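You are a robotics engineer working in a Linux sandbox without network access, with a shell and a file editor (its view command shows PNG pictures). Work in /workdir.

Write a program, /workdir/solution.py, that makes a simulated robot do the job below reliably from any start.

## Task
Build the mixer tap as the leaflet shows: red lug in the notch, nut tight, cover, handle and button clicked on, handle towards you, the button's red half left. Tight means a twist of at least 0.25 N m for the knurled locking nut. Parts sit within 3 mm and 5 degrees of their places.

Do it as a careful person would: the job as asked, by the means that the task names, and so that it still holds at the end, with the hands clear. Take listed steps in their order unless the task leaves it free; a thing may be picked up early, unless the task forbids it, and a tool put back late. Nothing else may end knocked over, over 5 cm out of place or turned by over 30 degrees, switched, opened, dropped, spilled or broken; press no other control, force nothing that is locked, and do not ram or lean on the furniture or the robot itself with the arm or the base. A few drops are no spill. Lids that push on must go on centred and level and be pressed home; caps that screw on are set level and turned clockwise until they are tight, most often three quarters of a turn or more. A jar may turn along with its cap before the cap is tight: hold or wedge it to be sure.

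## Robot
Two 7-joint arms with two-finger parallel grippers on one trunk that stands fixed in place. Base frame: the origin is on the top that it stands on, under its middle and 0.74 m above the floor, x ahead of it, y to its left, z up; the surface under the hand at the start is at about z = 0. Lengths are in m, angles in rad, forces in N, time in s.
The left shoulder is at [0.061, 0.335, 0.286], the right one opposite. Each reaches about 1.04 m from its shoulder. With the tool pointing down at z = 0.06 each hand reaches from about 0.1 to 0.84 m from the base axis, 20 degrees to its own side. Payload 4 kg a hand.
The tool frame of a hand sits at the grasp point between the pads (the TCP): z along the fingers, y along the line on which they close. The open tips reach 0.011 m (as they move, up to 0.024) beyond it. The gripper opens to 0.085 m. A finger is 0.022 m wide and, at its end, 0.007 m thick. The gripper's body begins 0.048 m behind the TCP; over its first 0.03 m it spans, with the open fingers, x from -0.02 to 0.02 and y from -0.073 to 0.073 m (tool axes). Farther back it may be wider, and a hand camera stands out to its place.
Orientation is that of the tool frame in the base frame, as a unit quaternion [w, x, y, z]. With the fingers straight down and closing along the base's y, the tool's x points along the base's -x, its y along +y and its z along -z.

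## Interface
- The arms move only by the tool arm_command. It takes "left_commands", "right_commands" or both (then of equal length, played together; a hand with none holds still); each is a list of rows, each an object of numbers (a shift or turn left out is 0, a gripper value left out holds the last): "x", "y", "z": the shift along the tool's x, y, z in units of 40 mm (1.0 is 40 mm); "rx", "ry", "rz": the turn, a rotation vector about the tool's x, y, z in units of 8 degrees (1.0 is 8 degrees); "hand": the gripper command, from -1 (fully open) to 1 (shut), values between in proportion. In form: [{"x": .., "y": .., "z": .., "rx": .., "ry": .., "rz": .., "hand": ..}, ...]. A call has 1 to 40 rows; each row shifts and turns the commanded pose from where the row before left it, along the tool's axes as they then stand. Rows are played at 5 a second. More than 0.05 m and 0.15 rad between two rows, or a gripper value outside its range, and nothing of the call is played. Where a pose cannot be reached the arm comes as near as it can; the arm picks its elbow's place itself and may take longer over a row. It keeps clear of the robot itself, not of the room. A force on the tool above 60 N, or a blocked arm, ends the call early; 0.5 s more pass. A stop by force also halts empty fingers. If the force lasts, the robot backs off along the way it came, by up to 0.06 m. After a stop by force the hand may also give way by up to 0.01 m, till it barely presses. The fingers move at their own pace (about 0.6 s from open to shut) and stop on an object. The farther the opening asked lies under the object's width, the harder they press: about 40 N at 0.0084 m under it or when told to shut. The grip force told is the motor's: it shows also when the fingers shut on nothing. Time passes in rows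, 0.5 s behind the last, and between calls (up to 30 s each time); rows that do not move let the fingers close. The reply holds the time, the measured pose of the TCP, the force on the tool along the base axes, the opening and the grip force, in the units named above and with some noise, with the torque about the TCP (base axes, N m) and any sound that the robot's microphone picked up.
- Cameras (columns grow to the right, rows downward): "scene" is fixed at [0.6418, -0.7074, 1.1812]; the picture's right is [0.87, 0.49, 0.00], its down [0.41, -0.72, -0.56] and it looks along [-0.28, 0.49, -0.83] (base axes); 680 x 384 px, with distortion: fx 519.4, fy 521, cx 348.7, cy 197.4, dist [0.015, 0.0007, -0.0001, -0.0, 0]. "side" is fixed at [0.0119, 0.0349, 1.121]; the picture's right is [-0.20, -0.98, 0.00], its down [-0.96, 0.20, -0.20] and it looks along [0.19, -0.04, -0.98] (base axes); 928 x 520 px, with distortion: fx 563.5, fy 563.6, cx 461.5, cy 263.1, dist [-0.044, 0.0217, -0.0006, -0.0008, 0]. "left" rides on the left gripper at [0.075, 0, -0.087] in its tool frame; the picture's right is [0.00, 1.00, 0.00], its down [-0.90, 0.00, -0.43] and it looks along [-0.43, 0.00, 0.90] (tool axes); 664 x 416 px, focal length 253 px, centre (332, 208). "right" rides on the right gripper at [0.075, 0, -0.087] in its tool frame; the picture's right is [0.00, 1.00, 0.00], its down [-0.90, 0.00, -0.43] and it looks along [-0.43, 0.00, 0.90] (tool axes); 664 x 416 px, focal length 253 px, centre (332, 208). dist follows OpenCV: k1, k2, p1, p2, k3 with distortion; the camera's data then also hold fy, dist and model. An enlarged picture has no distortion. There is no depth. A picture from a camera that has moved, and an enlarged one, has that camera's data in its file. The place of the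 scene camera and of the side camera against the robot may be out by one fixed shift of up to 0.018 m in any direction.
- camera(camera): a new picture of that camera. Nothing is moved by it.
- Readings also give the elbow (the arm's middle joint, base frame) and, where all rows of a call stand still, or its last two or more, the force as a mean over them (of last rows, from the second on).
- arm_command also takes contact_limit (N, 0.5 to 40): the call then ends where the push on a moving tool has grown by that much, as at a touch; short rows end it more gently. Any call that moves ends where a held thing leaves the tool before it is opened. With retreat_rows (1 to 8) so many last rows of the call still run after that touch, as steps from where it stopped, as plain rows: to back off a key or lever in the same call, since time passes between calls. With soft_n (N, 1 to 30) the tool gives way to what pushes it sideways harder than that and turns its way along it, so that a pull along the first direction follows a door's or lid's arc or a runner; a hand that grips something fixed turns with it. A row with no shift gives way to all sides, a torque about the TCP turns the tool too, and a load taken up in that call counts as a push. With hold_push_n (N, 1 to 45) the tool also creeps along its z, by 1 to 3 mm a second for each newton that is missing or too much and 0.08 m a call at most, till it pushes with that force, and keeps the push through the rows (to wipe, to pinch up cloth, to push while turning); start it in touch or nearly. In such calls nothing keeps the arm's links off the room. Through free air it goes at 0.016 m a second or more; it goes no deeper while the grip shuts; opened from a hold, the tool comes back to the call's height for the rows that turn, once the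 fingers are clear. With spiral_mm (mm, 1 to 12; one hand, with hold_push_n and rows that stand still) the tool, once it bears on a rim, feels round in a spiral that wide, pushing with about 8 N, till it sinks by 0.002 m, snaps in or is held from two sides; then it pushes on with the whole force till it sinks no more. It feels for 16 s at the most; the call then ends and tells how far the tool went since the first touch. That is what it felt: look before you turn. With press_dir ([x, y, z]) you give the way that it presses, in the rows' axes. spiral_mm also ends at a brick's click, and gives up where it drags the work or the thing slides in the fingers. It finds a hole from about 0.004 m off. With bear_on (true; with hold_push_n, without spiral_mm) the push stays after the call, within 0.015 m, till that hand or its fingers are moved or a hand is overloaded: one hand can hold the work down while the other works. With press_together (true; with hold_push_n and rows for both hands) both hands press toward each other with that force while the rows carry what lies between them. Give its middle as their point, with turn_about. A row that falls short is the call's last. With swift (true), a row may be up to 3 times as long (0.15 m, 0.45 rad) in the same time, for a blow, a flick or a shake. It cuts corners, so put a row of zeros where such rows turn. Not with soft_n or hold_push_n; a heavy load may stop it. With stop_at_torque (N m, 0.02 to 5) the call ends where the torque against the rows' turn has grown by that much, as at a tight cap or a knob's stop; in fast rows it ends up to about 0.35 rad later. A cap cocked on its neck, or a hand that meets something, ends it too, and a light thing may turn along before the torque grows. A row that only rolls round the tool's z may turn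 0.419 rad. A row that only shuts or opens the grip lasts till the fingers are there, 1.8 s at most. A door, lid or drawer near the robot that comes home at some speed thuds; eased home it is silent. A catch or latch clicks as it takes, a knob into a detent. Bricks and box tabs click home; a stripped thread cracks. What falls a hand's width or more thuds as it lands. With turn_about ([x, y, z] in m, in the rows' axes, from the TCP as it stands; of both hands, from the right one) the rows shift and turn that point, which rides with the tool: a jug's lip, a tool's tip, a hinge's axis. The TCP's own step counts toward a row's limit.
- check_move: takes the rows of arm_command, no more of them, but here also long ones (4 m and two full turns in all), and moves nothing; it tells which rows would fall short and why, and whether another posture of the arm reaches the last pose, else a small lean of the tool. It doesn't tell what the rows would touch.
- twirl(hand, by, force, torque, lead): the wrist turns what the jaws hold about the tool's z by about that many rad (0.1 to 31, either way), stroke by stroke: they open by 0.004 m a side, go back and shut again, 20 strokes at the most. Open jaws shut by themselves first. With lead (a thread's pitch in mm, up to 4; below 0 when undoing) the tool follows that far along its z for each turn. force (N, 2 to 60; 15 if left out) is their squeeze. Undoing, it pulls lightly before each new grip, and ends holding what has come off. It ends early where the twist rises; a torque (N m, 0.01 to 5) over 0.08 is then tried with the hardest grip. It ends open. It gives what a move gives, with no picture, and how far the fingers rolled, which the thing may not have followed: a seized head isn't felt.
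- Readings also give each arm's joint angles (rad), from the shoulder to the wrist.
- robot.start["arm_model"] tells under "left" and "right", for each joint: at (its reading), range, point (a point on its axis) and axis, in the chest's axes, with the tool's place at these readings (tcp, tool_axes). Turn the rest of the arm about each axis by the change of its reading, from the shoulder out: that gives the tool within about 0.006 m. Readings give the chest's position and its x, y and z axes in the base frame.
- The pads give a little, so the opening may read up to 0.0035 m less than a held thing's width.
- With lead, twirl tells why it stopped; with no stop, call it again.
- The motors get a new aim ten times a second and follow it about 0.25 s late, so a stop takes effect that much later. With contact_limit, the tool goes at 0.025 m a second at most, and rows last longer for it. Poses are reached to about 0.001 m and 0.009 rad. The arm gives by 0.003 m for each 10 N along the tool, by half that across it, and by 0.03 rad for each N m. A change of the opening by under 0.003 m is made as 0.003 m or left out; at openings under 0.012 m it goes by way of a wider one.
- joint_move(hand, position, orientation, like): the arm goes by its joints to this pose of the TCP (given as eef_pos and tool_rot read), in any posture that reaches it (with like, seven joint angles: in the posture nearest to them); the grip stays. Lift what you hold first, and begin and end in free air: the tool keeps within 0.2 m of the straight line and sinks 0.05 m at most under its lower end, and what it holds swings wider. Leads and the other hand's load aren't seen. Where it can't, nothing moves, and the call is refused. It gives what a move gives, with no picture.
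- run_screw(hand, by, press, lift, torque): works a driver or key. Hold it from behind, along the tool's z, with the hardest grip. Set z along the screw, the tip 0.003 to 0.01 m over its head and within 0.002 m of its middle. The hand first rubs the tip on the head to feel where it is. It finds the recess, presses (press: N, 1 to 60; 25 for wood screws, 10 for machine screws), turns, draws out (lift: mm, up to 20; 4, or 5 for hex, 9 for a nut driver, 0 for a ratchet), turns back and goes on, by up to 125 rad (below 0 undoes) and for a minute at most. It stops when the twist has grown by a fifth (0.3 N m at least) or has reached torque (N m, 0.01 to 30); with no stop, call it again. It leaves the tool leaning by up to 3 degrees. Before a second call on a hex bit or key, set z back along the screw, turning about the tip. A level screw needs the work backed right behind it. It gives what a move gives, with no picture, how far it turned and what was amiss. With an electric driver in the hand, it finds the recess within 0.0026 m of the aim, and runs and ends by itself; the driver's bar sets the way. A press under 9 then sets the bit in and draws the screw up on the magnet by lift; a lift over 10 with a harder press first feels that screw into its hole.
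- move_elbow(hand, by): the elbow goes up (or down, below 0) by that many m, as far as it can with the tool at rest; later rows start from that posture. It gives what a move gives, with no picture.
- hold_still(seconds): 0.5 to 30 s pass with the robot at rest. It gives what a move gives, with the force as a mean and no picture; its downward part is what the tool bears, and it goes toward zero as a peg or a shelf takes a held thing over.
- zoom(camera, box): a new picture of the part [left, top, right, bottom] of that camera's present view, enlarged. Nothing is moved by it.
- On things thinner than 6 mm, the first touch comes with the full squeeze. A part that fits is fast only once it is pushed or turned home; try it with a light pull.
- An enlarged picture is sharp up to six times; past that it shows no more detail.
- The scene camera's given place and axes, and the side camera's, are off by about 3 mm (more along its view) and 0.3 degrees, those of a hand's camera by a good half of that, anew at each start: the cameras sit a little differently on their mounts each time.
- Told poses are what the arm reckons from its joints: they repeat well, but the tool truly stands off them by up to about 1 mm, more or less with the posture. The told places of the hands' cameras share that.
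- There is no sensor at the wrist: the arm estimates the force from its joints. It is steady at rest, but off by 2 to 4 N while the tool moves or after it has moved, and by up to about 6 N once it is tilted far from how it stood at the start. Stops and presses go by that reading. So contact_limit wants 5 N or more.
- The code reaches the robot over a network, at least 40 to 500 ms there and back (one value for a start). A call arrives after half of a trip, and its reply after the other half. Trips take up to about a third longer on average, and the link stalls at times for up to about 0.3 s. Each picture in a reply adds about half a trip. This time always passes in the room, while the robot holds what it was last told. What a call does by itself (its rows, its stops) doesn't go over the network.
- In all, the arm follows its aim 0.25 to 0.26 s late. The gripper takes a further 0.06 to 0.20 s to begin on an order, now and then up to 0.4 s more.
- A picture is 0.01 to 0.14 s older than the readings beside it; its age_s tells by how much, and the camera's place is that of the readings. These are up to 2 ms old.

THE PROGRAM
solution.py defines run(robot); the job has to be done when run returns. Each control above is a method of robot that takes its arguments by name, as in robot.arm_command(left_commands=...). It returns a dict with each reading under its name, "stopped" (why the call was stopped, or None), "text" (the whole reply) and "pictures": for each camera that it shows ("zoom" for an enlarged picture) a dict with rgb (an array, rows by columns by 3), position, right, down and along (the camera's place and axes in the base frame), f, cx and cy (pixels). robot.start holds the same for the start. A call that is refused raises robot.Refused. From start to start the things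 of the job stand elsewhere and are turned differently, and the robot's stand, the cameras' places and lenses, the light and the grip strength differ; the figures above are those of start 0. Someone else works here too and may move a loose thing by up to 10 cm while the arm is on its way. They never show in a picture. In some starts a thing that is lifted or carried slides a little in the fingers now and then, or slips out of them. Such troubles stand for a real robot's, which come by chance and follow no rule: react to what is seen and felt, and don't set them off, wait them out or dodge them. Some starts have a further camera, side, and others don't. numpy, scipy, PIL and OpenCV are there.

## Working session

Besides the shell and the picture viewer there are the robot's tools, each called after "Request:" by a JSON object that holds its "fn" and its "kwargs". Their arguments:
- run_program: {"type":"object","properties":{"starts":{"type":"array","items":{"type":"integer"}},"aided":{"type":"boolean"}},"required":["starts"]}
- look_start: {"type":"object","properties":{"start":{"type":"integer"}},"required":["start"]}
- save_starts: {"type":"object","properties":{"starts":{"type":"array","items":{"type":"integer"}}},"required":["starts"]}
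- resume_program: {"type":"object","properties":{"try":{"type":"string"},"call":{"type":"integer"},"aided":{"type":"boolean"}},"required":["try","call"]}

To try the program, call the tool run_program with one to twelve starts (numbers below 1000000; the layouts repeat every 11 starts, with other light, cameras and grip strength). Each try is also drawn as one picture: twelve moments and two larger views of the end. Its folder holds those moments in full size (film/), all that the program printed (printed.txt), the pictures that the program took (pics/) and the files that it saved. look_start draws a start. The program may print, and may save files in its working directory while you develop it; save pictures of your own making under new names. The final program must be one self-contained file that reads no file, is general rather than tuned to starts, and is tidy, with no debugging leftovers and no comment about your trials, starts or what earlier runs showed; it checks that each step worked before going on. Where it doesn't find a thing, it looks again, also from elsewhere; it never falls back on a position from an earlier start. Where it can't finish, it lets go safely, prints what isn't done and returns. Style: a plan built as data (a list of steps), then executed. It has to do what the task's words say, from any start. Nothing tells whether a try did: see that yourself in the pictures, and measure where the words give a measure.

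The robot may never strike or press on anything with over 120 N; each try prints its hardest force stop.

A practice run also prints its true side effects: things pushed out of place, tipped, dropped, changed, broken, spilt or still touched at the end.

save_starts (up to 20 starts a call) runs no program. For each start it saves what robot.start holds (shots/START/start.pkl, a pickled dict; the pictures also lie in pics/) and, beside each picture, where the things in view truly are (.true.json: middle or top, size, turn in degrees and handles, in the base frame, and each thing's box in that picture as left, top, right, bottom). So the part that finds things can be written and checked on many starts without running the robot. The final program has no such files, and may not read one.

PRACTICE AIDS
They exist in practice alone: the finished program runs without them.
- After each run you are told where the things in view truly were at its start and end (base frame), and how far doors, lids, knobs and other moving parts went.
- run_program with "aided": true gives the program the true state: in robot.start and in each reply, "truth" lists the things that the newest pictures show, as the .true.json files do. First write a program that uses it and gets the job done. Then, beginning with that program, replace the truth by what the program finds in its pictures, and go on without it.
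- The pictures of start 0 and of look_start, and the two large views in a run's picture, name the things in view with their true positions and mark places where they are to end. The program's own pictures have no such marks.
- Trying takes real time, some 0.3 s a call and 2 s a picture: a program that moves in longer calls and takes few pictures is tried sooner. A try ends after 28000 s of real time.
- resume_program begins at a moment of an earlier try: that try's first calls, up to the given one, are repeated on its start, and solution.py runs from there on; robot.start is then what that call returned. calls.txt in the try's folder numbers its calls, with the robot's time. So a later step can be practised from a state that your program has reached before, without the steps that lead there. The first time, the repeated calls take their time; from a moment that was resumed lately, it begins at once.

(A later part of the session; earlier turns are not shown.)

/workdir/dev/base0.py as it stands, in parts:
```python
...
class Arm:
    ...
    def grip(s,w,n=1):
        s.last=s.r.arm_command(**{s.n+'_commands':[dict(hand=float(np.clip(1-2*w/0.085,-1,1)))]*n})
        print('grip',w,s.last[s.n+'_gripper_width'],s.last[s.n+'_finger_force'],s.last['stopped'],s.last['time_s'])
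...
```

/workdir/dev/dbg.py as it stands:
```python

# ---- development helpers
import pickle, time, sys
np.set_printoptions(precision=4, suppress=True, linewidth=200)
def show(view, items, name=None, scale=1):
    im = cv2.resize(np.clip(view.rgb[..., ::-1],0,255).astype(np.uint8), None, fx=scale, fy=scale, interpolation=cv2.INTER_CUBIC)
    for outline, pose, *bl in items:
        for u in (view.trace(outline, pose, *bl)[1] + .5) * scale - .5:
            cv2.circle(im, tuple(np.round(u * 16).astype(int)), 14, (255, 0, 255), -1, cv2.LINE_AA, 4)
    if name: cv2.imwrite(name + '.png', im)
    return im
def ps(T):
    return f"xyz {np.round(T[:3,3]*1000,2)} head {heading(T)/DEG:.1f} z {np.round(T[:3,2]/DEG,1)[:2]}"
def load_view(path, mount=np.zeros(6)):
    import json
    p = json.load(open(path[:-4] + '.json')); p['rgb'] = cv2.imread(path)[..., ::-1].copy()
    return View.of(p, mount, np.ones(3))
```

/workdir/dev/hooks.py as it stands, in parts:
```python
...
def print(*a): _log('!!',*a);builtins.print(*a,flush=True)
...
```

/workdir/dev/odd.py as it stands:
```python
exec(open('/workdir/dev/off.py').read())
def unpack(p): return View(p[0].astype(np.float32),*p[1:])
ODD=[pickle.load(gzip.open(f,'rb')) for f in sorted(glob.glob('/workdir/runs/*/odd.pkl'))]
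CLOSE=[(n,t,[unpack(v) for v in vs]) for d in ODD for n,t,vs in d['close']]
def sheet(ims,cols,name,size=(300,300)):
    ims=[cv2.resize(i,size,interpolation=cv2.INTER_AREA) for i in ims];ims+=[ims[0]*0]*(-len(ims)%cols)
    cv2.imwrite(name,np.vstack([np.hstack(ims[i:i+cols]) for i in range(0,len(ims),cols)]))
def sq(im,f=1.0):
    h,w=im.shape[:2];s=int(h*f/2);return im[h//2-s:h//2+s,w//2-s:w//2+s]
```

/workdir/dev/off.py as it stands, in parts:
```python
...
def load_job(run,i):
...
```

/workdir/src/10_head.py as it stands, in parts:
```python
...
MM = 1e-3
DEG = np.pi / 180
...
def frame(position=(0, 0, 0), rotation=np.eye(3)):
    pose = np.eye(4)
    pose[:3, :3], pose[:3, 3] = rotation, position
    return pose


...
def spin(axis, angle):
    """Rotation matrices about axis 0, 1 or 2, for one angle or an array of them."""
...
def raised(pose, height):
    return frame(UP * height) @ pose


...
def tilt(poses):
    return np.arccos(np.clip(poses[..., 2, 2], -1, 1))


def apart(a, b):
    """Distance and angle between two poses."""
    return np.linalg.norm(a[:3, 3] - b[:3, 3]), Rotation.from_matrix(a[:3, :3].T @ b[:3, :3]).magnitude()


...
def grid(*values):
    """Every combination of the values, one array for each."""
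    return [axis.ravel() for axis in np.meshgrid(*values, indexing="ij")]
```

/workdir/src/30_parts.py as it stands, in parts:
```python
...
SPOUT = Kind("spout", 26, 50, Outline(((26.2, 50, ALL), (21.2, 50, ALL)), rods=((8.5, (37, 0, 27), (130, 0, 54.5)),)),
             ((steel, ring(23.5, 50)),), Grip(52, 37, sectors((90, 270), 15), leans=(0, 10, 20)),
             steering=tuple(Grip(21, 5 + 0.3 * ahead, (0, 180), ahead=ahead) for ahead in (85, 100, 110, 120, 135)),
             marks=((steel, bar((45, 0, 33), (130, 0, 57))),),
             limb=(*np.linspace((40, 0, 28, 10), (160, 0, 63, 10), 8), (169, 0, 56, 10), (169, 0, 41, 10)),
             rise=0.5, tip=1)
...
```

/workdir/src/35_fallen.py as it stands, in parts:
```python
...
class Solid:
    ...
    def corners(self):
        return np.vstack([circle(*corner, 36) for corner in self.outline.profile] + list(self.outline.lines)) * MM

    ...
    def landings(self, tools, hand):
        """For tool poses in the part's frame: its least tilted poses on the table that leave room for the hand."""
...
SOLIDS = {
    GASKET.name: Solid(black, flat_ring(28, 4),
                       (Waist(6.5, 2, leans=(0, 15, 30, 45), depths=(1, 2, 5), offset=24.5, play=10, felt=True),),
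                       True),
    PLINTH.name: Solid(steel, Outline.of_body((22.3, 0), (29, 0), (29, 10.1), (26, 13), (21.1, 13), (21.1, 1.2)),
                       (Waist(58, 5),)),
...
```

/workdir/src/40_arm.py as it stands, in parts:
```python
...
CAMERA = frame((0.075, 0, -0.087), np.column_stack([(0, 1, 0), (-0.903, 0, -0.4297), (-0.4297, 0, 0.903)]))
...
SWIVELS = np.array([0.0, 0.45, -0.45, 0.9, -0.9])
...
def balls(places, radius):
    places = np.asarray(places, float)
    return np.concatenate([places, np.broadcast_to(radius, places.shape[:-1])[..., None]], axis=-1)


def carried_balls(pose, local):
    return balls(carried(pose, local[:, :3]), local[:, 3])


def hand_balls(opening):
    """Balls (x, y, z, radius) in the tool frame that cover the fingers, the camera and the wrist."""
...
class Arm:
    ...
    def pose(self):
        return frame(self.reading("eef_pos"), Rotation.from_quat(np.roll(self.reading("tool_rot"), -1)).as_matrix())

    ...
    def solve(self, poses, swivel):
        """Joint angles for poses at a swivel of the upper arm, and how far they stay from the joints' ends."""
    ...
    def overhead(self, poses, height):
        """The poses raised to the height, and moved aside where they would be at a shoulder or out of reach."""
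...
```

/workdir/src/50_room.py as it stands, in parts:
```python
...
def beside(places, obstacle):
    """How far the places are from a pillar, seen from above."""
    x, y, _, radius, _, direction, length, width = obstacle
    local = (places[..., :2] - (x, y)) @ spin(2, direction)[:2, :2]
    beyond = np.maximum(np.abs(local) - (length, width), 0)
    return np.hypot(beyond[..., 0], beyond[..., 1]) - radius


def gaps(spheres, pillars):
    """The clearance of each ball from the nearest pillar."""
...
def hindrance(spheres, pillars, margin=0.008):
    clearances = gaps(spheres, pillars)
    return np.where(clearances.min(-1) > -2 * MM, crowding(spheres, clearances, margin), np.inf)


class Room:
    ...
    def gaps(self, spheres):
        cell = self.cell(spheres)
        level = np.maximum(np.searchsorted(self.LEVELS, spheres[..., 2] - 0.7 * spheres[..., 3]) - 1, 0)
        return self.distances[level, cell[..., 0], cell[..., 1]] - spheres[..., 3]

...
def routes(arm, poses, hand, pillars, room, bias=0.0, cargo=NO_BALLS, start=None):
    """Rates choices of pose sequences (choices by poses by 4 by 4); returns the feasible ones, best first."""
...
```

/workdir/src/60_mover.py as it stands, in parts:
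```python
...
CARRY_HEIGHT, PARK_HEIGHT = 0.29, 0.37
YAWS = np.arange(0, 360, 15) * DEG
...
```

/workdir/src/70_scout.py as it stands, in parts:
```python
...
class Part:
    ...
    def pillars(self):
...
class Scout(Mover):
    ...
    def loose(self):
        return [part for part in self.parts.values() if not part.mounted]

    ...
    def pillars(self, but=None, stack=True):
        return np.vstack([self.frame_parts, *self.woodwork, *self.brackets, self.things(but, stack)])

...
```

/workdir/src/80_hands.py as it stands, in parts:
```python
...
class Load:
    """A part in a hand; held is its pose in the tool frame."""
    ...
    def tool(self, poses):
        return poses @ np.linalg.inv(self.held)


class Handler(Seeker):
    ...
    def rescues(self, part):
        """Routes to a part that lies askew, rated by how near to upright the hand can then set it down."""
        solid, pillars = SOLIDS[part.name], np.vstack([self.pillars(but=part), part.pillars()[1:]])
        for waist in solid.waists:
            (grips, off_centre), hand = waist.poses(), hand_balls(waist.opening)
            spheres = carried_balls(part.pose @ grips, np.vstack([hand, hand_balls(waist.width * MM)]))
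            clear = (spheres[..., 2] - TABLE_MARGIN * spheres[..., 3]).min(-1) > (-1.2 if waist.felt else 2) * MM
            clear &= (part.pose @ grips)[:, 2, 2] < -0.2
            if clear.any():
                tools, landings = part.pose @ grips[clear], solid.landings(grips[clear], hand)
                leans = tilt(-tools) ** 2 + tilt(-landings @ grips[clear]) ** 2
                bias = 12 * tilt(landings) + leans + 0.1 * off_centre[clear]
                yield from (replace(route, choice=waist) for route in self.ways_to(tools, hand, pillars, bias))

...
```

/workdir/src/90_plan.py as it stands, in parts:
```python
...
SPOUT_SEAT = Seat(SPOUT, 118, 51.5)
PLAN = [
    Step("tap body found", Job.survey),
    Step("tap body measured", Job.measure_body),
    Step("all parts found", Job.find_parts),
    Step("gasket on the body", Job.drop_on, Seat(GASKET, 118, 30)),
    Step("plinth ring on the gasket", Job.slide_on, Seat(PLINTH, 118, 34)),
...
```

```bash
cd /workdir && cat src/35_fallen.py; sed -n 1,150p src/30_parts.py
```

```text
# ---------------------------------------------------------------- parts that fell

@dataclass(frozen=True)
class Waist(Grip):
    """A grip from any side, with the pads on the part at the height of tips."""
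    leans: tuple = tuple(range(0, 181, 5))
    depths: tuple = (4, 8)              # by which the tips reach past that spot

    def poses(self):
        """Tool poses in the part's frame, and how far each has the part from the pads' best spot, in mm."""
        turns, leans, aside, depth = grid(np.array(self.turns) * DEG, np.unique(np.outer(self.leans, (-1, 1))) * DEG,
                                          (-7, 0, 7), self.depths)
        shifts = np.column_stack([aside, np.full(len(aside), self.offset), depth - tip_reach(self.width * MM) / MM])
        tools = hands_down(UP * self.tips * MM, turns, leans)
        tools[:, :3, 3] += (tools[:, :3, :3] @ shifts[..., None])[..., 0] * MM
        return tools, np.hypot(aside, 8 - depth)


@dataclass(frozen=True)
class Solid:
    """How a part looks, and where it can be held, whichever way up it lies."""
    colour: object
    outline: Outline
    waists: tuple
    reversible: bool = False

    @cached_property
    def skin(self):
        """Points on the faces of the round body."""
        corners = np.array(self.outline.profile) * MM
        faces = zip(corners, np.roll(corners, -1, axis=0))
        rows = [np.linspace(start, end, int(np.linalg.norm(end - start) / (3.5 * MM)) + 2)[1:-1]
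                for start, end in faces if start[0] or end[0]]
        return np.vstack([circle(*point, 24) for point in np.vstack(rows)])

    @cached_property
    def corners(self):
        return np.vstack([circle(*corner, 36) for corner in self.outline.profile] + list(self.outline.lines)) * MM

    def coloured(self, view, pose):
        """The share of the faces in sight that show the part's colour; metal may also mirror the table or a lamp."""
        def fitting(colours):
            mirror = table(colours) + glare(colours) if self.colour in (steel, yellow) else 0
            return np.minimum(self.colour(colours) + mirror, 1)

        shown = self.skin[~self.outline.hides(self.skin, carried(np.linalg.inv(pose), view.eye)[0])]
        return painted(view, ((fitting, shown / MM),), pose)

    def landings(self, tools, hand):
        """For tool poses in the part's frame: its least tilted poses on the table that leave room for the hand."""
        slopes = np.arange(0, 181, 3)[:, None] * DEG
        ups = np.cos(slopes) * UP + np.sin(slopes) * unit(-tools[:, None, :3, 2] * [1, 1, 0] + [1e-9, 0, 0])
        spheres = carried_balls(tools, hand)
        hand_low = (ups @ np.swapaxes(spheres[..., :3], 1, 2) - TABLE_MARGIN * hand[:, 3]).min(-1)
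        part_low = (ups @ self.corners[::3].T).min(-1)
        first = np.arange(len(tools)), np.argmax(hand_low > part_low - 5 * MM, axis=1)
        rotations = Rotation.from_rotvec(unit(np.cross(ups[first], UP)) * slopes[first[1]]).as_matrix()
        lows = np.minimum(hand_low, part_low)[first]
        return np.array([frame(-UP * low, rotation) for low, rotation in zip(lows, rotations)])


def flat_ring(radius, height):
    return Outline.of_body((22.3, 0), (radius, 0), (radius, height),
                           (22.3, height), (21.05, height - 1.2), (21.05, 1.2))


SOLIDS = {
    GASKET.name: Solid(black, flat_ring(28, 4),
                       (Waist(6.5, 2, leans=(0, 15, 30, 45), depths=(1, 2, 5), offset=24.5, play=10, felt=True),),
                       True),
    PLINTH.name: Solid(steel, Outline.of_body((22.3, 0), (29, 0), (29, 10.1), (26, 13), (21.1, 13), (21.1, 1.2)),
                       (Waist(58, 5),)),
    SLIDE.name: Solid(white, flat_ring(26, 4.5), (Waist(52, 2.5, depths=(2, 5), felt=True),), True),
    SPOUT.name: Solid(steel, Outline.of_body((22.3, 0), (26.2, 0), (26.2, 50), (21.2, 50), (21.2, 1.2),
                                             rods=SPOUT.outline.rods), (Waist(52, 25), Waist(52, 42))),
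    CARTRIDGE.name: Solid(lambda c: blue(c) + white(c) + red(c),
                          Outline.of_body((0, 0), (16.5, 0), (16.5, 40), (12, 40), (12, 55),
                                          (5.3, 55.8), (5.3, 72), (0, 72)),
                          (Waist(33, 24, leans=tuple(range(0, 136, 5))), Waist(24, 49, leans=tuple(range(0, 61, 5))))),
    NUT.name: Solid(yellow,
                    Outline.of_body((21.7, 0), (24.8, 0), (24.8, 14), (23.8, 15), (13, 15), (13, 12), (21, 12)),
                    (Waist(49.6, 7),)),
    DOME.name: Solid(steel, Outline.of_body((26.9, 0), (28.8, 0), (28.8, 18), (26.5, 20.5), (13.4, 24.5), (13.4, 15.5),
                                            (25.5, 15.5), (25.5, 1.4)), (Waist(57.6, 8),)),
    HANDLE.name: Solid(steel,
                       Outline.of_body((0, 0), (19.8, 0), (19.8, 20.5), (4, 22), (4, 27.5), (0, 27.5),
                                       lines=LEVER + mirrored((26, 7, 14.3), (87, 7, 27.6)) + rectangle(4.7, 4.7, 0)),
                       (Waist(40, 10),)),
    BUTTON.name: Solid(lambda c: black(c) + red(c) + blue(c),
                       Outline.of_body((5.6, 0), (10, 0), (10, 9.5), (8.3, 11.5),
                                       (0, 11.5), (0, 8), (4.5, 8), (4.5, 1)),
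                       (Waist(20, 4, felt=True),)),
}
SPOT_REACH = 28 * MM
LOOSE_FIT = (3 * MM, 3 * MM, 3 * MM, 0.15, 0.15, 0.15)
SMALL_SHIFTS = np.stack(np.meshgrid(*[np.linspace(-0.25, 0.25, 21)] * 3), axis=-1).reshape(21, -1, 3)
EVERY_WAY_UP = [frame(rotation=spin(2, turn) @ spin(1, slope)) for slope in np.arange(0, 181, 15) * DEG
                for turn in np.linspace(0, 2 * np.pi, max(1, round(24 * np.sin(slope))), endpoint=False)]


def vote(views, outline, guess, pivot, shifts, tube):
    """The guess, moved by the shift for which the views show most of its edges, and its score."""
    score = 0
    for view in views:
        _, pixels, normals, count = view.trace(outline, guess, tube)
        moves = view.project(pivot + shifts) - view.project(pivot)
        span = int(np.abs(moves).max()) + 2
        score = score + view.sample(view.agreement(pixels, normals, span), moves + span) - 0.15 * count
    return score.max(), frame(shifts.reshape(-1, 3)[score.argmax()]) @ guess


def rough_poses(views, solid, spot, levels, tube):
    """Poses of the round body near the spot, the likeliest first, with its lowest point near one of the levels."""
    hub = Outline.of_body(*solid.outline.profile)
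    step = np.linalg.norm(spot - views[0].eye) / views[0].f
    across = np.arange(-SPOT_REACH, SPOT_REACH, step)
    shifts = np.stack(np.meshgrid(across, across, np.arange(-5 * MM, 6 * MM, max(2 * step, 2 * MM))), axis=-1)
    votes = []
    for way_up, level in product(EVERY_WAY_UP, levels):
        centred = way_up @ frame(-solid.skin.mean(0))
        pivot = np.append(spot[:2], level + 2 * MM - carried(centred, solid.skin)[:, 2].min())
        if centred[2, 2] > -0.01 or not solid.reversible:
            votes.append(vote(views, hub, frame(pivot) @ centred, pivot, shifts.reshape(len(across), -1, 3), tube))
    distinct = []
    for _, pose in sorted(votes, key=itemgetter(0), reverse=True):
        if all(pose[:3, 2] @ other[:3, 2] < 0.92 or apart(pose, other)[0] > 10 * step for other in distinct):
            distinct.append(pose)
            yield refine(views, hub, pose, LOOSE_FIT, tube)[0]


def tumbled(views, kind, spot, levels, tube, pillars):
    """Fits a part that lies any way up near the spot, above the table and outside the pillars."""
    solid, size = SOLIDS[kind.name], np.hypot(kind.radius, kind.height / 2) * MM
    coarse, finer = ([view.shrunk(min(1, pixels / size * np.linalg.norm(spot - view.eye) / view.f)) for view in views]
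                     for pixels in (26, 52))
    limb, middle = replace(solid.outline, circles=solid.outline.circles[:1]), solid.skin.mean(0)

    def rated(guess):
        """The merit of the best fit near the guess, its pose, and the share of its edges that are seen."""
        guess = vote(finer, solid.outline, guess, carried(guess, middle)[0], SMALL_SHIFTS * size, tube)[1]
        guess = refine(finer, solid.outline, guess, LOOSE_FIT, tube)[0]
        fit, quality = refine(views, solid.outline, guess, LOOSE_FIT, tube)
        traces = [view.trace(solid.outline, fit, tube) for view in views]
        met, count = quality * sum(len(trace[0]) for trace in traces), max(sum(trace[3] for trace in traces), 120)
        inside = gaps(balls(carried(fit, solid.skin), 0), pillars) < -2 * MM
        sunk = max(-carried(fit, solid.corners)[:, 2].min(), 0)
        colour = np.mean([solid.coloured(view, fit) for view in views])
        met *= ramp(inside.mean(), 0.35, 0.2) * ramp(sunk, 0.6 * size, 0.12 * size) * ramp(colour, 0.3, 0.5)
        return met - 0.2 * count, raised(fit, sunk), met / count

    fits = []
    for pose in islice(rough_poses(coarse, solid, spot, levels, tube), 32 if kind.limb else 12):
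        if kind.limb:
            pose = max((vote(coarse, limb, pose @ turned(angle), pose[:3, 3], np.zeros((1, 1, 3)), tube)
                        for angle in np.arange(0, 360, 3) * DEG), key=itemgetter(0))[1]
        fits.append(rated(refine(coarse, solid.outline, pose, LOOSE_FIT, tube)[0]))
    nudges = [frame(middle) @ turned(angle * DEG, axis) @ frame(-middle) for axis in range(3) for angle in (-5, 5)]
    for count in (6, 3, 1):
        fits = [max([fit] + [rated(fit[1] @ nudge) for nudge in nudges], key=itemgetter(0))
                for fit in sorted(fits, key=itemgetter(0))[-count:]]
    return fits[0][1:]


# ---------------------------------------------------------------- the parts

REST_HEIGHT = 14        # of the wooden rest on which thin rings may lie


def ring(radius, height):
    return circle(radius, height, 24)


def bar(start, end):
    return np.linspace(start, end, 24)


def mirrored(start, end):
    """A line and its mirror image on the part's other side."""
    return (start, end), (np.multiply(start, (1, -1, 1)), np.multiply(end, (1, -1, 1)))


def rectangle(x, y, height):
    """The sides of a level rectangle, short of its corners."""
    return (*mirrored((-0.85 * x, y, height), (0.85 * x, y, height)),
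            *(((end, -0.85 * y, height), (end, 0.85 * y, height)) for end in (x, -x)))


def sectors(middles, reach):
    return tuple(middle + turn for middle in middles for turn in range(-reach, reach + 1, 15))


@dataclass(frozen=True)
class Grip:
    """A way to hold a part; lengths are in mm, angles in degrees."""
    width: float
    tips: float                         # height of the fingers' lowest corner in the part's frame
    turns: tuple = tuple(range(0, 360, 15))
    leans: tuple = (0, 8, 16, 24)       # of the hand about the line of closing, either way
    offset: float = 0                   # of the TCP from the part's axis, along the line of closing
    ahead: float = 0                    # of the TCP from the part's axis, along the part's x
    play: float = 16                    # how much wider the fingers come and go
    felt: bool = False                  # a thin part: the tips first touch what it lies on
    rolls: bool = False                 # the part may roll between the pads, and the hand's camera can see it
    outline: Outline = None             # what still shows truly, if the fingers hide edges or are mirrored in them

    @property
    def opening(self):
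        return (self.width + self.play) * MM

    def poses(self):
        """Tool poses in the part's frame, and the lean of each."""
        turns, leans = grid(np.array(self.turns) * DEG, np.unique(np.outer(self.leans, (-1, 1))) * DEG)
        to_low_corner = 17 * np.sin(leans) * self.felt
        heights = self.tips + (11 - np.abs(to_low_corner)) * np.abs(np.sin(leans))
        return np.array([hands_down(np.array([self.ahead, 0, height]) * MM, turn, lean)
                         @ frame((aside * MM, self.offset * MM, -tip_reach(self.width * MM)))
                         for turn, lean, aside, height in zip(turns, leans, to_low_corner, heights)]), leans


@dataclass(frozen=True, eq=False)
class Kind:
    """How one sort of part looks and is held when it lies in one way; lengths are in mm and in its own frame."""
    name: str
    radius: float
    height: float
    outline: Outline
    paints: tuple                       # colour tests, each with the points at which it holds
    grip: Grip = None
    steering: tuple = ()                # grips for turning it on the tap, if that isn't done by the usual one
    marks: tuple = ()                   # paints that tell which way the part is turned
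    limb: tuple = ()                    # balls that cover what stands out from the round body
    rise: float = 0                     # of its origin above the table
    tip: float = 0                      # degrees by which its x dips
    ground: tuple = ()                  # paints of what it lies on
    sure: float = 0.4                   # the share of its edges that tells it from the parts under it

    @property
    def top(self):
        return np.array([0, 0, self.outline.circles[0][1] * MM])

    @property
    def stance(self):
        return frame(UP * self.rise * MM, spin(1, self.tip * DEG))

    @property
    def limb_balls(self):
        return np.reshape(self.limb, (-1, 4)) * MM


def on_rest(kind, grip):
    """The thin ring as it lies on the rest's two rails, its x along them."""
    beside = np.vstack([bar((-32, y, -REST_HEIGHT), (32, y, -REST_HEIGHT)) for y in (-30, 30)])
    grip = replace(grip, turns=sectors((0, 180), 15))
    return replace(kind, rise=REST_HEIGHT, grip=grip, ground=((wood, ring(8, 0)), (no_wood, beside)))


RAILS = Outline(lines=tuple(line for y in (11, 16) for line in mirrored((-45, y, 0), (45, y, 0))))
BLOCK = Outline(lines=rectangle(54.5, 74.5, 30))
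NOTCH_SIDE = ((16.5, 4.5, 118), (19.8, 4.5, 118), (19.8, 4.5, 111), (16.5, 4.5, 111), (16.5, 4.5, 118))
NOTCH = Outline(lines=tuple(line for ends in pairwise(NOTCH_SIDE) for line in mirrored(*ends)))
BODY = Kind("tap body", 20.6, 118,
            Outline(((19.45, 118, ALL), (18.1, 118, ALL), (17.1, 117, ALL), (20.45, 116.4, ALL), (20.6, 106, NEAR))),
            ((brass, ring(18.8, 118)), (brass, ring(9, 118))))
GASKET = Kind("gasket", 28, 4, Outline(((28, 4, ALL), (22.3, 4, ALL), (21.05, 2.8, ALL), (28, 0, NEAR))),
              ((black, ring(25, 4)),), Grip(6.5, 0, leans=(24, 30), offset=24.5, play=10, felt=True),
              ground=((no_wood, ring(8, 4)),))
PLINTH = Kind("plinth ring", 29, 13, Outline(((26, 13, ALL), (21.1, 13, ALL), (29, 10.1, ALL))),
              ((steel, ring(23.5, 13)),), Grip(58, 1.2), ground=((no_wood, ring(8, 13)),), sure=0.6)
SLIDE = Kind("slide ring", 26, 4.5, Outline(((26, 4.5, ALL), (22.3, 4.5, ALL), (21.05, 3.3, ALL), (26, 0, NEAR))),
             ((white, ring(24, 4.5)),), Grip(52, 0, felt=True), ground=((no_wood, ring(8, 4)),), sure=0.62)
SPOUT = Kind("spout", 26, 50, Outline(((26.2, 50, ALL), (21.2, 50, ALL)), rods=((8.5, (37, 0, 27), (130, 0, 54.5)),)),
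             ((steel, ring(23.5, 50)),), Grip(52, 37, sectors((90, 270), 15), leans=(0, 10, 20)),
             steering=tuple(Grip(21, 5 + 0.3 * ahead, (0, 180), ahead=ahead) for ahead in (85, 100, 110, 120, 135)),
             marks=((steel, bar((45, 0, 33), (130, 0, 57))),),
             limb=(*np.linspace((40, 0, 28, 10), (160, 0, 63, 10), 8), (169, 0, 56, 10), (169, 0, 41, 10)),
             rise=0.5, tip=1)
BARREL = Outline(((12, 54.6, NEAR), (10.8, 55.8, NEAR), (16.5, 40, NEAR), (12, 40, NEAR)),
                 ((16.5, (0, 0, 3), (0, 0, 39)), (12, (0, 0, 41), (0, 0, 54))))
CARTRIDGE = Kind("cartridge", 16.5, 72,
                 Outline(((12, 55, ALL), *BARREL.circles[2:]), BARREL.rods, rectangle(4.45, 4.45, 71.2)),
                 ((white, ring(9, 56)), (blue, ring(14.5, 40))),
                 Grip(9, 57, (0, 90, 180, 270), leans=(0, 12, 24, 36), outline=BARREL),
                 marks=((red, bar((18.2, -3.5, 40), (18.2, 3.5, 40))),))
NUT = Kind("nut", 24.8, 15, Outline(((23.8, 15, ALL), (13, 15, ALL), (24.8, 14, ALL))),
           ((brass, ring(18.5, 15)),), Grip(49.6, 2.5, leans=(0, 10, 20, 30)))
DOME = Kind("dome cover", 28.8, 24.5, Outline(((26.5, 20.5, ALL), (13.4, 24.5, ALL))),
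            ((steel, ring(19, 23.5)),), Grip(57.6, 2.5))
LEVER = mirrored((25, 7.15, 18.7), (80, 7.15, 30.7))
HANDLE = Kind("handle", 20, 28, Outline(((19.5, 20.5, ALL), (4, 27.1, ALL)), lines=LEVER),
              ((steel, ring(12, 22)), (white, ring(1.5, 28))),
              Grip(40, 3.5, sectors((0, 180), 30), leans=(0, 10, 20, 30), rolls=True,
                   outline=Outline(((4, 27.1, ALL), (4, 22, NEAR), (19.1, 21.1, FAR), (20, 0.7, NEAR)),
                                   ((4, (0, 0, 22), (0, 0, 27)),), LEVER)),
              marks=((steel, bar((28, 0, 20), (82, 0, 32))),),
              limb=tuple(np.linspace((28, 0, 16, 8), (82, 0, 28, 8), 5)))
BUTTON = Kind("button", 10, 11.5,
              Outline(((8.3, 11.5, ALL), (10, 9.5, ALL), (10, 0, NEAR)), lines=(((0, -7, 11.5), (0, 7, 11.5)),)),
              ((lambda c: red(c) + blue(c), ring(5, 11.5)),), Grip(20, 1.5, rolls=True),
              marks=((red, bar((3, -6, 11.5), (3, 6, 11.5))), (blue, bar((-3, -6, 11.5), (-3, 6, 11.5)))))
KINDS = (BODY, GASKET, on_rest(GASKET, GASKET.grip), PLINTH, SLIDE, on_rest(SLIDE, Grip(52, -6)),
         SPOUT, replace(SPOUT, rise=5.4, tip=12.3), CARTRIDGE, NUT, DOME, HANDLE, BUTTON)


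# ---------------------------------------------------------------- finding the parts in pictures

@dataclass
class Sighting:
    """A part as it was seen from eye."""
    kind: Kind
    pose: np.ndarray
    score: float
    eye: np.ndarray
```

```bash
cd /workdir && cat dev/off.py; echo ------; cat dev/res2.py | head -60; echo -----; cat mk.sh build.sh; sed -n '/=== 7/,/odd spots/p' runs/079_start301/log.txt | cut -c1-200
```

```text
import os,glob,gzip
os.environ['SRC']=' '.join(sorted(f[9:] for f in glob.glob('/workdir/src/[1-9]*.py')))+' dev/dbg.py'
exec(open('/workdir/dev/lib.py').read())
class Fake:
    Refused=Exception
def load_job(run,i):
    st=pickle.load(gzip.open(f'/workdir/runs/{run}/state{i}.pkl','rb'))
    r=Fake();r.start=pickle.load(open('/workdir/shots/0/start.pkl','rb'));r.start.update(st['start'])
    job=Job(r,[s.seat for s in PLAN if s.seat]);job.tap=st['tap']
    for p,(k,*x) in zip(job.parts.values(),st['parts']): p.kind=KINDS[k];p.pose,p.last_place,p.mounted,p.clicked=x[:4]
    for a,x in zip(job.arms,st['arms']): a.mount,a.tap,a.gain=x
    job.room.free,job.room.known=st['room'];job.note_fixtures();job.woodwork=st.get('woodwork',job.woodwork)
    return job
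------
exec(open('/workdir/dev/odd.py').read())
job=load_job('056_start10',6)
d=pickle.load(open(glob.glob('runs/056_start10/f052*.pkl')[0],'rb'));P0=d['fit']
def trial(i,P):
    part=job.parts[PLAN[i].seat];old=part.pose,part.mounted;part.mounted=False;part.pose=P;part.askew=True
    t0=time.time();rs=sorted(job.rescues(part),key=lambda r:r.cost)
    s=f"{part.name:12s} tilt {tilt(P)/DEG:4.0f}: {len(rs)} routes {time.time()-t0:.0f}s"
    for r in rs[:1]:
        held=np.linalg.solve(r.poses[2],P);L=SOLIDS[part.name].landings(np.linalg.inv(held)[None],hand_balls(r.choice.opening))[0]
        s+=f" cost {r.cost:.1f} w {r.choice.width} tips {r.choice.tips} {r.arm.name} lean {np.arccos(-r.poses[2][2,2])/DEG:.0f} -> tilt {tilt(L)/DEG:.0f} lean {np.arccos(-(L@np.linalg.inv(held))[2,2])/DEG:.0f} z {L[2,3]*1000:.0f} close {np.round(held[1,:3],2)} appr {np.round(held[2,:3],2)}"
    print(s);part.pose,part.mounted=old
P1=P0.copy();P1[:2,3]=(0.15,-0.1)
inv=frame((0.15,-0.1,0.05),spin(0,np.pi)@spin(1,8*DEG));inv=raised(inv,-carried_balls(inv,SPOUT.limb_balls)[:,2].min()+0.01);print(inv[2,3])
for W in ([Waist(52,25)],[Waist(52,42)],[Waist(52,45)],[Waist(52,8)],[Waist(17,30,ahead=48,turns=(0,180))]):
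    SOLIDS['spout']=replace(SOLIDS['spout'],waists=tuple(W));print(W[0].tips)
    for P in P0,P1,inv: trial(6,P)
-----
#!/bin/bash
# dev build; extra python lines as arguments
cd /workdir; cat src/[1-9]*.py dev/dbg.py dev/hooks.py > solution.py; for l in "$@"; do echo "$l" >> solution.py; done; python3 -m py_compile solution.py && rm -rf __pycache__; python3 -m pyflakes solution.py 2>/dev/null | head
#!/bin/bash
# usage: build.sh files...  -> solution.py
cd /workdir; cat "$@" > solution.py; python3 -m py_compile solution.py && rm -rf __pycache__
=== 7 spout on (call 221, t 393, real 476)
   #222 t395 r arm_c5  p[203.6 -50.3 289.7] F[ 0.1  0.2 -0.6] w68.9 
   #223 t398 r joint0  p[  30.  -162.7  370.2] F[ 0.7  0.2 -0.9] w68.9 
   #225 t401 l joint0  p[ 295.3 -127.8  289.4] F[-1.1  2.1  0. ] w85.3 
  take left cost 0.43 yaw 9 lean 0 swivel 0.00
   #227 t402 l arm_c1 [-0.6] p[ 295.3 -128.   289.7] F[-0.8  1.8  0.6] w68.4 
   #228 t404 l arm_c5  p[ 295.5 -127.8  127.9] F[-1.2  0.9  0.4] w68.4 
    f042_lying_spout q 0.94 xyz [ 296.49 -127.21   -0.73] head 114.3 z [-0.1 -0.9] | d [ 1.8  0.3 -0.7] 0.9deg
    f043_lying_spout q 0.82 xyz [ 300.38 -131.09    1.54] head 115.8 z [-3.6  3.9] | d [ 5.7 -3.5 -3.3] 6.4deg
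   #230 t406 l arm_c3  p[ 296.1 -128.2   73.7] F[-0.5  1.8  1. ] w68.4 
    f044_still_spout q 0.89 d [-0.3 -0.8 -0.3]
   #232 t408 l arm_c5 {'contact_limit': 6} p[ 296.  -128.1   56.8] F[-0.7  1.7  0.4] w68.4 
   #233 t409 l arm_c1 [0.06] p[ 296.  -128.1   57. ] F[-0.8  1.6  0.6] w52.0 
   #234 t410 l arm_c5  p[ 296.1 -128.1   92.4] F[-0.5  1.3 -2.2] w52.0 
   #236 t414 l arm_c15 [-0.41] p[224.1 -65.3 192.9] F[-0.7  1.2  0.9] w60.3 
   #237 t415 l arm_c1 [0.06] p[224.5 -65.7 192.9] F[-1.   0.8  0.6] w40.3 
!! FUMBLE spout [ 19. -15. 135.] w 0.0403
!! spout on: fumbled
   #238 t416 l arm_c1 [-0.6] p[224.4 -65.7 192.9] F[-1.   0.9  0.6] w68.4 
   #239 t418 l arm_c4  p[224.3 -66.  290.5] F[-0.1  1.  -0.4] w68.4 
   #241 t422 l joint0  p[224.5 -64.7 359.9] F[-0.4  0.5 -0.4] w68.4 
  take left cost 0.08 yaw -16 lean 0 swivel 0.00
   #243 t424 l arm_c1 [-1.0] p[224.5 -64.7 359.9] F[-0.4  0.6 -0.4] w85.3 
  odd spots [[116.0, 8.0], [248.0, -55.0]]
```

View /workdir/runs/079_start301/f046_tumbled_spout.jpg

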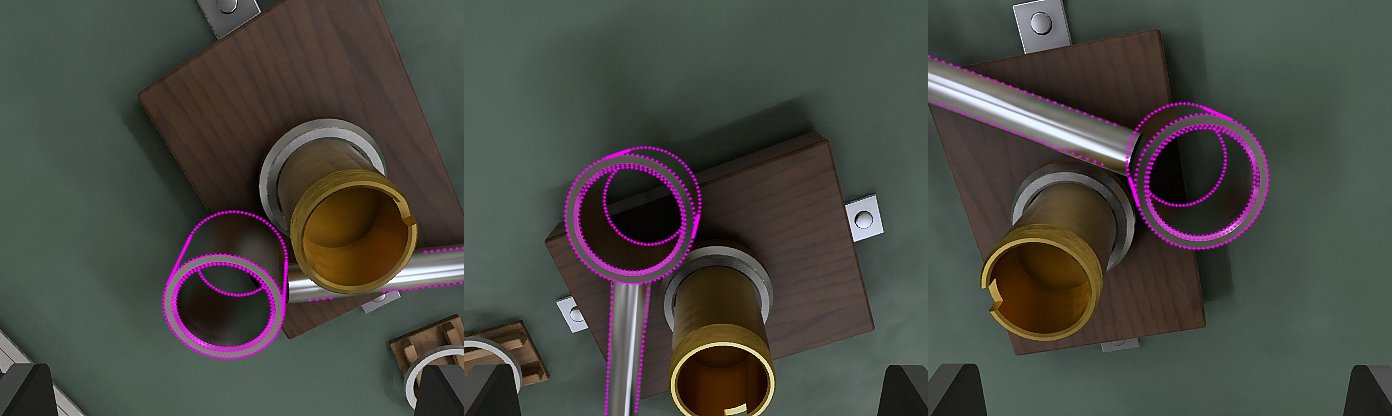

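```bash
cd /workdir && cp -r src src_bak_ctx11 && cat > dev/sd1.py <<'EOF'
exec(open('/workdir/dev/off.py').read())
job=load_job('079_start301',16)
d=pickle.load(open(glob.glob('runs/079_start301/f046*.pkl')[0],'rb'));P=d['fit']
part=job.parts[SPOUT_SEAT];part.kind=SPOUT;part.pose=P;part.askew=True;part.mounted=False
rs=sorted(job.rescues(part),key=lambda r:r.cost)
for r in rs[:12]:
    held=np.linalg.solve(r.poses[2],P);L=SOLIDS[part.name].landings(np.linalg.inv(held)[None],hand_balls(r.choice.opening))[0]
    T=L@np.linalg.inv(held)
    print(r.arm.name,f"{r.cost:.2f}",np.round(r.poses[2][:3,3]*1000),f"lean {tilt(-r.poses[2])/DEG:.0f} -> tilt {tilt(L)/DEG:.0f} lean {tilt(-T)/DEG:.0f} cam z {(T@CAMERA)[2,3]:.3f} tcp z {T[2,3]:.3f}", 'limb low',(carried_balls(L,SPOUT.limb_balls)@[0,0,1,-1]).min().round(4))
r=[r for r in rs if r.arm.name=='right'][0];arm=r.arm
load=Load(arm,part,r.choice,np.linalg.solve(r.poses[2],P),True);job.load=load;part.pose=None
now=raised(r.poses[2],0.035);arm.aim=now
q=np.roll(Rotation.from_matrix(now[:3,:3]).as_quat(),1)
arm.readings.update({'right_eef_pos':now[:3,3],'right_tool_rot':q,'right_joint angles':r.joints[2],'right_gripper_width':0.05})
arm.cargo=carried_balls(load.held,SPOUT.limb_balls)
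kind=SPOUT;pillars=job.pillars();hand=hand_balls(load.grip.opening);self=job
landing = SOLIDS[kind.name].landings(np.linalg.inv(load.held)[None], hand)[0]
dx, dy, turn = grid(*[np.arange(-0.3, 0.31, 0.03)] * 2, YAWS[::3])
spots = np.column_stack([load.pose[0, 3] + dx, load.pose[1, 3] + dy, np.zeros(len(dx))])
space = np.minimum(self.room.gaps(balls(spots, 0)), np.min([beside(spots, each) for each in pillars], axis=0))
chosen = np.flatnonzero(space > kind.radius * MM + 0.035);print(len(chosen))
stands = np.reshape([frame(spots[index], spin(2, turn[index])) for index in chosen], (-1, 4, 4))
tools = load.tool(stands @ landing)
poses=np.stack([arm.overhead(tools, CARRY_HEIGHT), tools], axis=1)
joints, slack = (np.stack(values) for values in zip(*(arm.solve(poses, swivel) for swivel in SWIVELS)))
print('ik',(slack.min(-1)>0.04).any(0).sum(), (slack[...,0]>0.04).any(0).sum(),(slack[...,1]>0.04).any(0).sum())
print('no cargo',len(routes(arm,poses,hand,pillars,job.room)),'cargo',len(routes(arm,poses,hand,pillars,job.room,0,arm.cargo)))
print('start gap',gaps(carried_balls(now,arm.cargo),pillars).round(3))
EOF
python3 dev/sd1.py
```

```text
right 14.43 [273. -42.  67.] lean 64 -> tilt 39 lean 81 cam z 0.123 tcp z 0.036 limb low -0.0498
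right 14.54 [274. -44.  62.] lean 59 -> tilt 42 lean 83 cam z 0.125 tcp z 0.040 limb low -0.0576
right 14.59 [275. -48.  56.] lean 59 -> tilt 39 lean 86 cam z 0.129 tcp z 0.048 limb low -0.0501
right 15.28 [272. -41.  60.] lean 59 -> tilt 42 lean 83 cam z 0.125 tcp z 0.040 limb low -0.0572
right 15.48 [271. -39.  66.] lean 64 -> tilt 39 lean 81 cam z 0.123 tcp z 0.036 limb low -0.0491
right 15.52 [275. -47.  58.] lean 54 -> tilt 45 lean 85 cam z 0.128 tcp z 0.045 limb low -0.0653
right 15.66 [272. -41.  68.] lean 59 -> tilt 45 lean 80 cam z 0.122 tcp z 0.033 limb low -0.065
right 15.70 [273. -43.  64.] lean 54 -> tilt 48 lean 82 cam z 0.125 tcp z 0.039 limb low -0.0719
right 16.34 [275. -46.  61.] lean 44 -> tilt 54 lean 86 cam z 0.129 tcp z 0.048 limb low -0.0794
right 16.43 [271. -41.  61.] lean 54 -> tilt 48 lean 82 cam z 0.124 tcp z 0.038 limb low -0.0718
right 16.45 [273. -45.  56.] lean 54 -> tilt 45 lean 85 cam z 0.128 tcp z 0.045 limb low -0.065
right 16.49 [275. -47.  59.] lean 49 -> tilt 51 lean 84 cam z 0.128 tcp z 0.045 limb low -0.0776
568
ik 289 296 406
no cargo 127 cargo 0
start gap [0.014 0.015 0.023 0.035 0.038 0.036 0.037 0.044 0.041 0.043]
```

```bash
cd /workdir && python3 - <<'EOF'
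import re
def sub(f,a,b):
    s=open(f).read();assert s.count(a)==1,(f,a,s.count(a));open(f,'w').write(s.replace(a,b))
sub('src/35_fallen.py','def landings(self, tools, hand):','def landings(self, tools, hand, limb):')
sub('src/35_fallen.py','''        spheres = carried_balls(tools, hand)
        hand_low''','''        spheres, whole = carried_balls(tools, hand), np.vstack([balls(self.corners[::3], 0), limb])
        hand_low''')
sub('src/35_fallen.py','part_low = (ups @ self.corners[::3].T).min(-1)','part_low = (ups @ whole[:, :3].T - whole[:, 3]).min(-1)')
sub('src/80_hands.py','''                tools, landings = part.pose @ grips[clear], solid.landings(grips[clear], hand)
                leans = tilt(-tools) ** 2 + tilt(-landings @ grips[clear]) ** 2
                bias = 12 * tilt(landings) + leans + 0.1 * off_centre[clear]
''','''                tools, landings = part.pose @ grips[clear], solid.landings(grips[clear], hand, part.kind.limb_balls)
                leans = tilt(-tools) ** 2 + tilt(-landings @ grips[clear]) ** 2
                hemmed_in = hindrance(balls(tools[:, None, :3, 3], 0), pillars, margin=0.06)
                bias = 12 * tilt(landings) + 40 * landings[:, 2, 3] + leans + 0.1 * off_centre[clear] + 3 * hemmed_in
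''')
EOF
cat > dev/sd2.py <<'EOF'
exec(open('/workdir/dev/off.py').read())
def trial(run,st,pat,seat,n=6):
    job=load_job(run,st)
    d=pickle.load(open(glob.glob(f'runs/{run}/{pat}*.pkl')[0],'rb'));P=d['fit']
    part=job.parts[seat];part.kind=seat.kind;part.pose=P;part.askew=True;part.mounted=False
    print(run,pat,np.round(P[:3,3]*1000),'z',np.round(P[:3,2],2),[ (p.name,np.round(p.pose[:2,3]*1000)) for p in job.loose() if p is not part and p.pose is not None and apart(p.pose,P)[0]<0.1])
    rs=sorted(job.rescues(part),key=lambda r:r.cost)
    for r in rs[:n]:
        held=np.linalg.solve(r.poses[2],P);L=SOLIDS[part.name].landings(np.linalg.inv(held)[None],hand_balls(r.choice.opening),part.kind.limb_balls)[0]
        T=L@np.linalg.inv(held)
        print('  ',r.arm.name,f"{r.cost:.2f}",np.round(r.poses[2][:3,3]*1000),f"lean {tilt(-r.poses[2])/DEG:.0f} -> tilt {tilt(L)/DEG:.0f} z {L[2,3]*1000:.0f} lean {tilt(-T)/DEG:.0f} cam z {(T@CAMERA)[2,3]:.3f} tcp z {T[2,3]:.3f}")
    return job,rs
if __name__=='__main__':
    trial('079_start301',16,'f046',SPOUT_SEAT)
    trial('079_start304',3,'f014',PLAN[3].seat)
    trial('079_start304',3,'f021',PLAN[3].seat)
EOF
python3 dev/sd2.py; ls runs/*/f*tumbled*.pkl | wc -l
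```

```text
079_start301 f046 [269. -32.  79.] z [-0.13  0.   -0.99] []
   right 16.02 [274. -44.  62.] lean 59 -> tilt 33 z 59 lean 92 cam z 0.151 tcp z 0.080
   right 16.04 [273. -42.  67.] lean 64 -> tilt 33 z 55 lean 87 cam z 0.150 tcp z 0.070
   right 16.61 [275. -48.  56.] lean 59 -> tilt 33 z 55 lean 92 cam z 0.155 tcp z 0.083
   right 16.75 [274. -45.  60.] lean 69 -> tilt 36 z 67 lean 79 cam z 0.034 tcp z 0.091
   right 16.84 [274. -44.  65.] lean 74 -> tilt 36 z 64 lean 74 cam z 0.034 tcp z 0.082
   right 16.87 [272. -41.  60.] lean 59 -> tilt 33 z 59 lean 92 cam z 0.151 tcp z 0.080
079_start304 f014 [326. 219.  12.] z [-0.41  0.06  0.91] [('slide ring', array([328., 154.])), ('slide ring', array([368., 231.]))]
   right 1.94 [317. 245.  35.] lean 9 -> tilt 0 z 0 lean 15 cam z 0.130 tcp z 0.027
   right 1.94 [318. 245.  34.] lean 9 -> tilt 0 z 1 lean 15 cam z 0.130 tcp z 0.027
   right 1.99 [318. 245.  31.] lean 9 -> tilt 0 z 4 lean 15 cam z 0.130 tcp z 0.027
   right 2.05 [298. 206.  28.] lean 17 -> tilt 0 z 1 lean 15 cam z 0.091 tcp z 0.027
   right 2.06 [297. 206.  29.] lean 17 -> tilt 0 z 0 lean 15 cam z 0.091 tcp z 0.027
   right 2.07 [298. 205.  28.] lean 24 -> tilt 0 z -0 lean 0 cam z 0.112 tcp z 0.025
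079_start304 f021 [317. 215.   6.] z [-0.2   0.05  0.98] [('slide ring', array([328., 154.])), ('slide ring', array([368., 231.]))]
   right 1.11 [298. 236.  27.] lean 12 -> tilt 0 z -0 lean 0 cam z 0.112 tcp z 0.025
   right 1.21 [304. 239.  27.] lean 12 -> tilt 0 z 1 lean 0 cam z 0.112 tcp z 0.025
   right 1.25 [304. 239.  28.] lean 12 -> tilt 0 z -0 lean 0 cam z 0.112 tcp z 0.025
   right 1.38 [297. 237.  27.] lean 12 -> tilt 0 z -0 lean 0 cam z 0.112 tcp z 0.025
   right 1.41 [310. 240.  28.] lean 12 -> tilt 0 z 1 lean 0 cam z 0.112 tcp z 0.025
   right 1.45 [310. 240.  29.] lean 12 -> tilt 0 z -0 lean 0 cam z 0.112 tcp z 0.025
603
```

```bash
cd /workdir && python3 - <<'EOF'
import pickle,glob,cv2,numpy as np
rows=[]
for p in ('f014','f021','f028'):
    d=pickle.load(open(glob.glob(f'runs/079_start304/{p}*.pkl')[0],'rb'))
    rows.append(np.hstack([cv2.resize(v[0][40:340,150:500],None,fx=1.5,fy=1.5,interpolation=cv2.INTER_CUBIC) for v in d['views']]))
im=np.vstack(rows).astype(np.float32);im=255*(im/255)**0.6
cv2.imwrite('my/m.png',im[...,::-1])
EOF
```

```text
[ WARN:0@0.212] global loadsave.cpp:1063 imwrite_ Unsupported depth image for selected encoder is fallbacked to CV_8U.
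```

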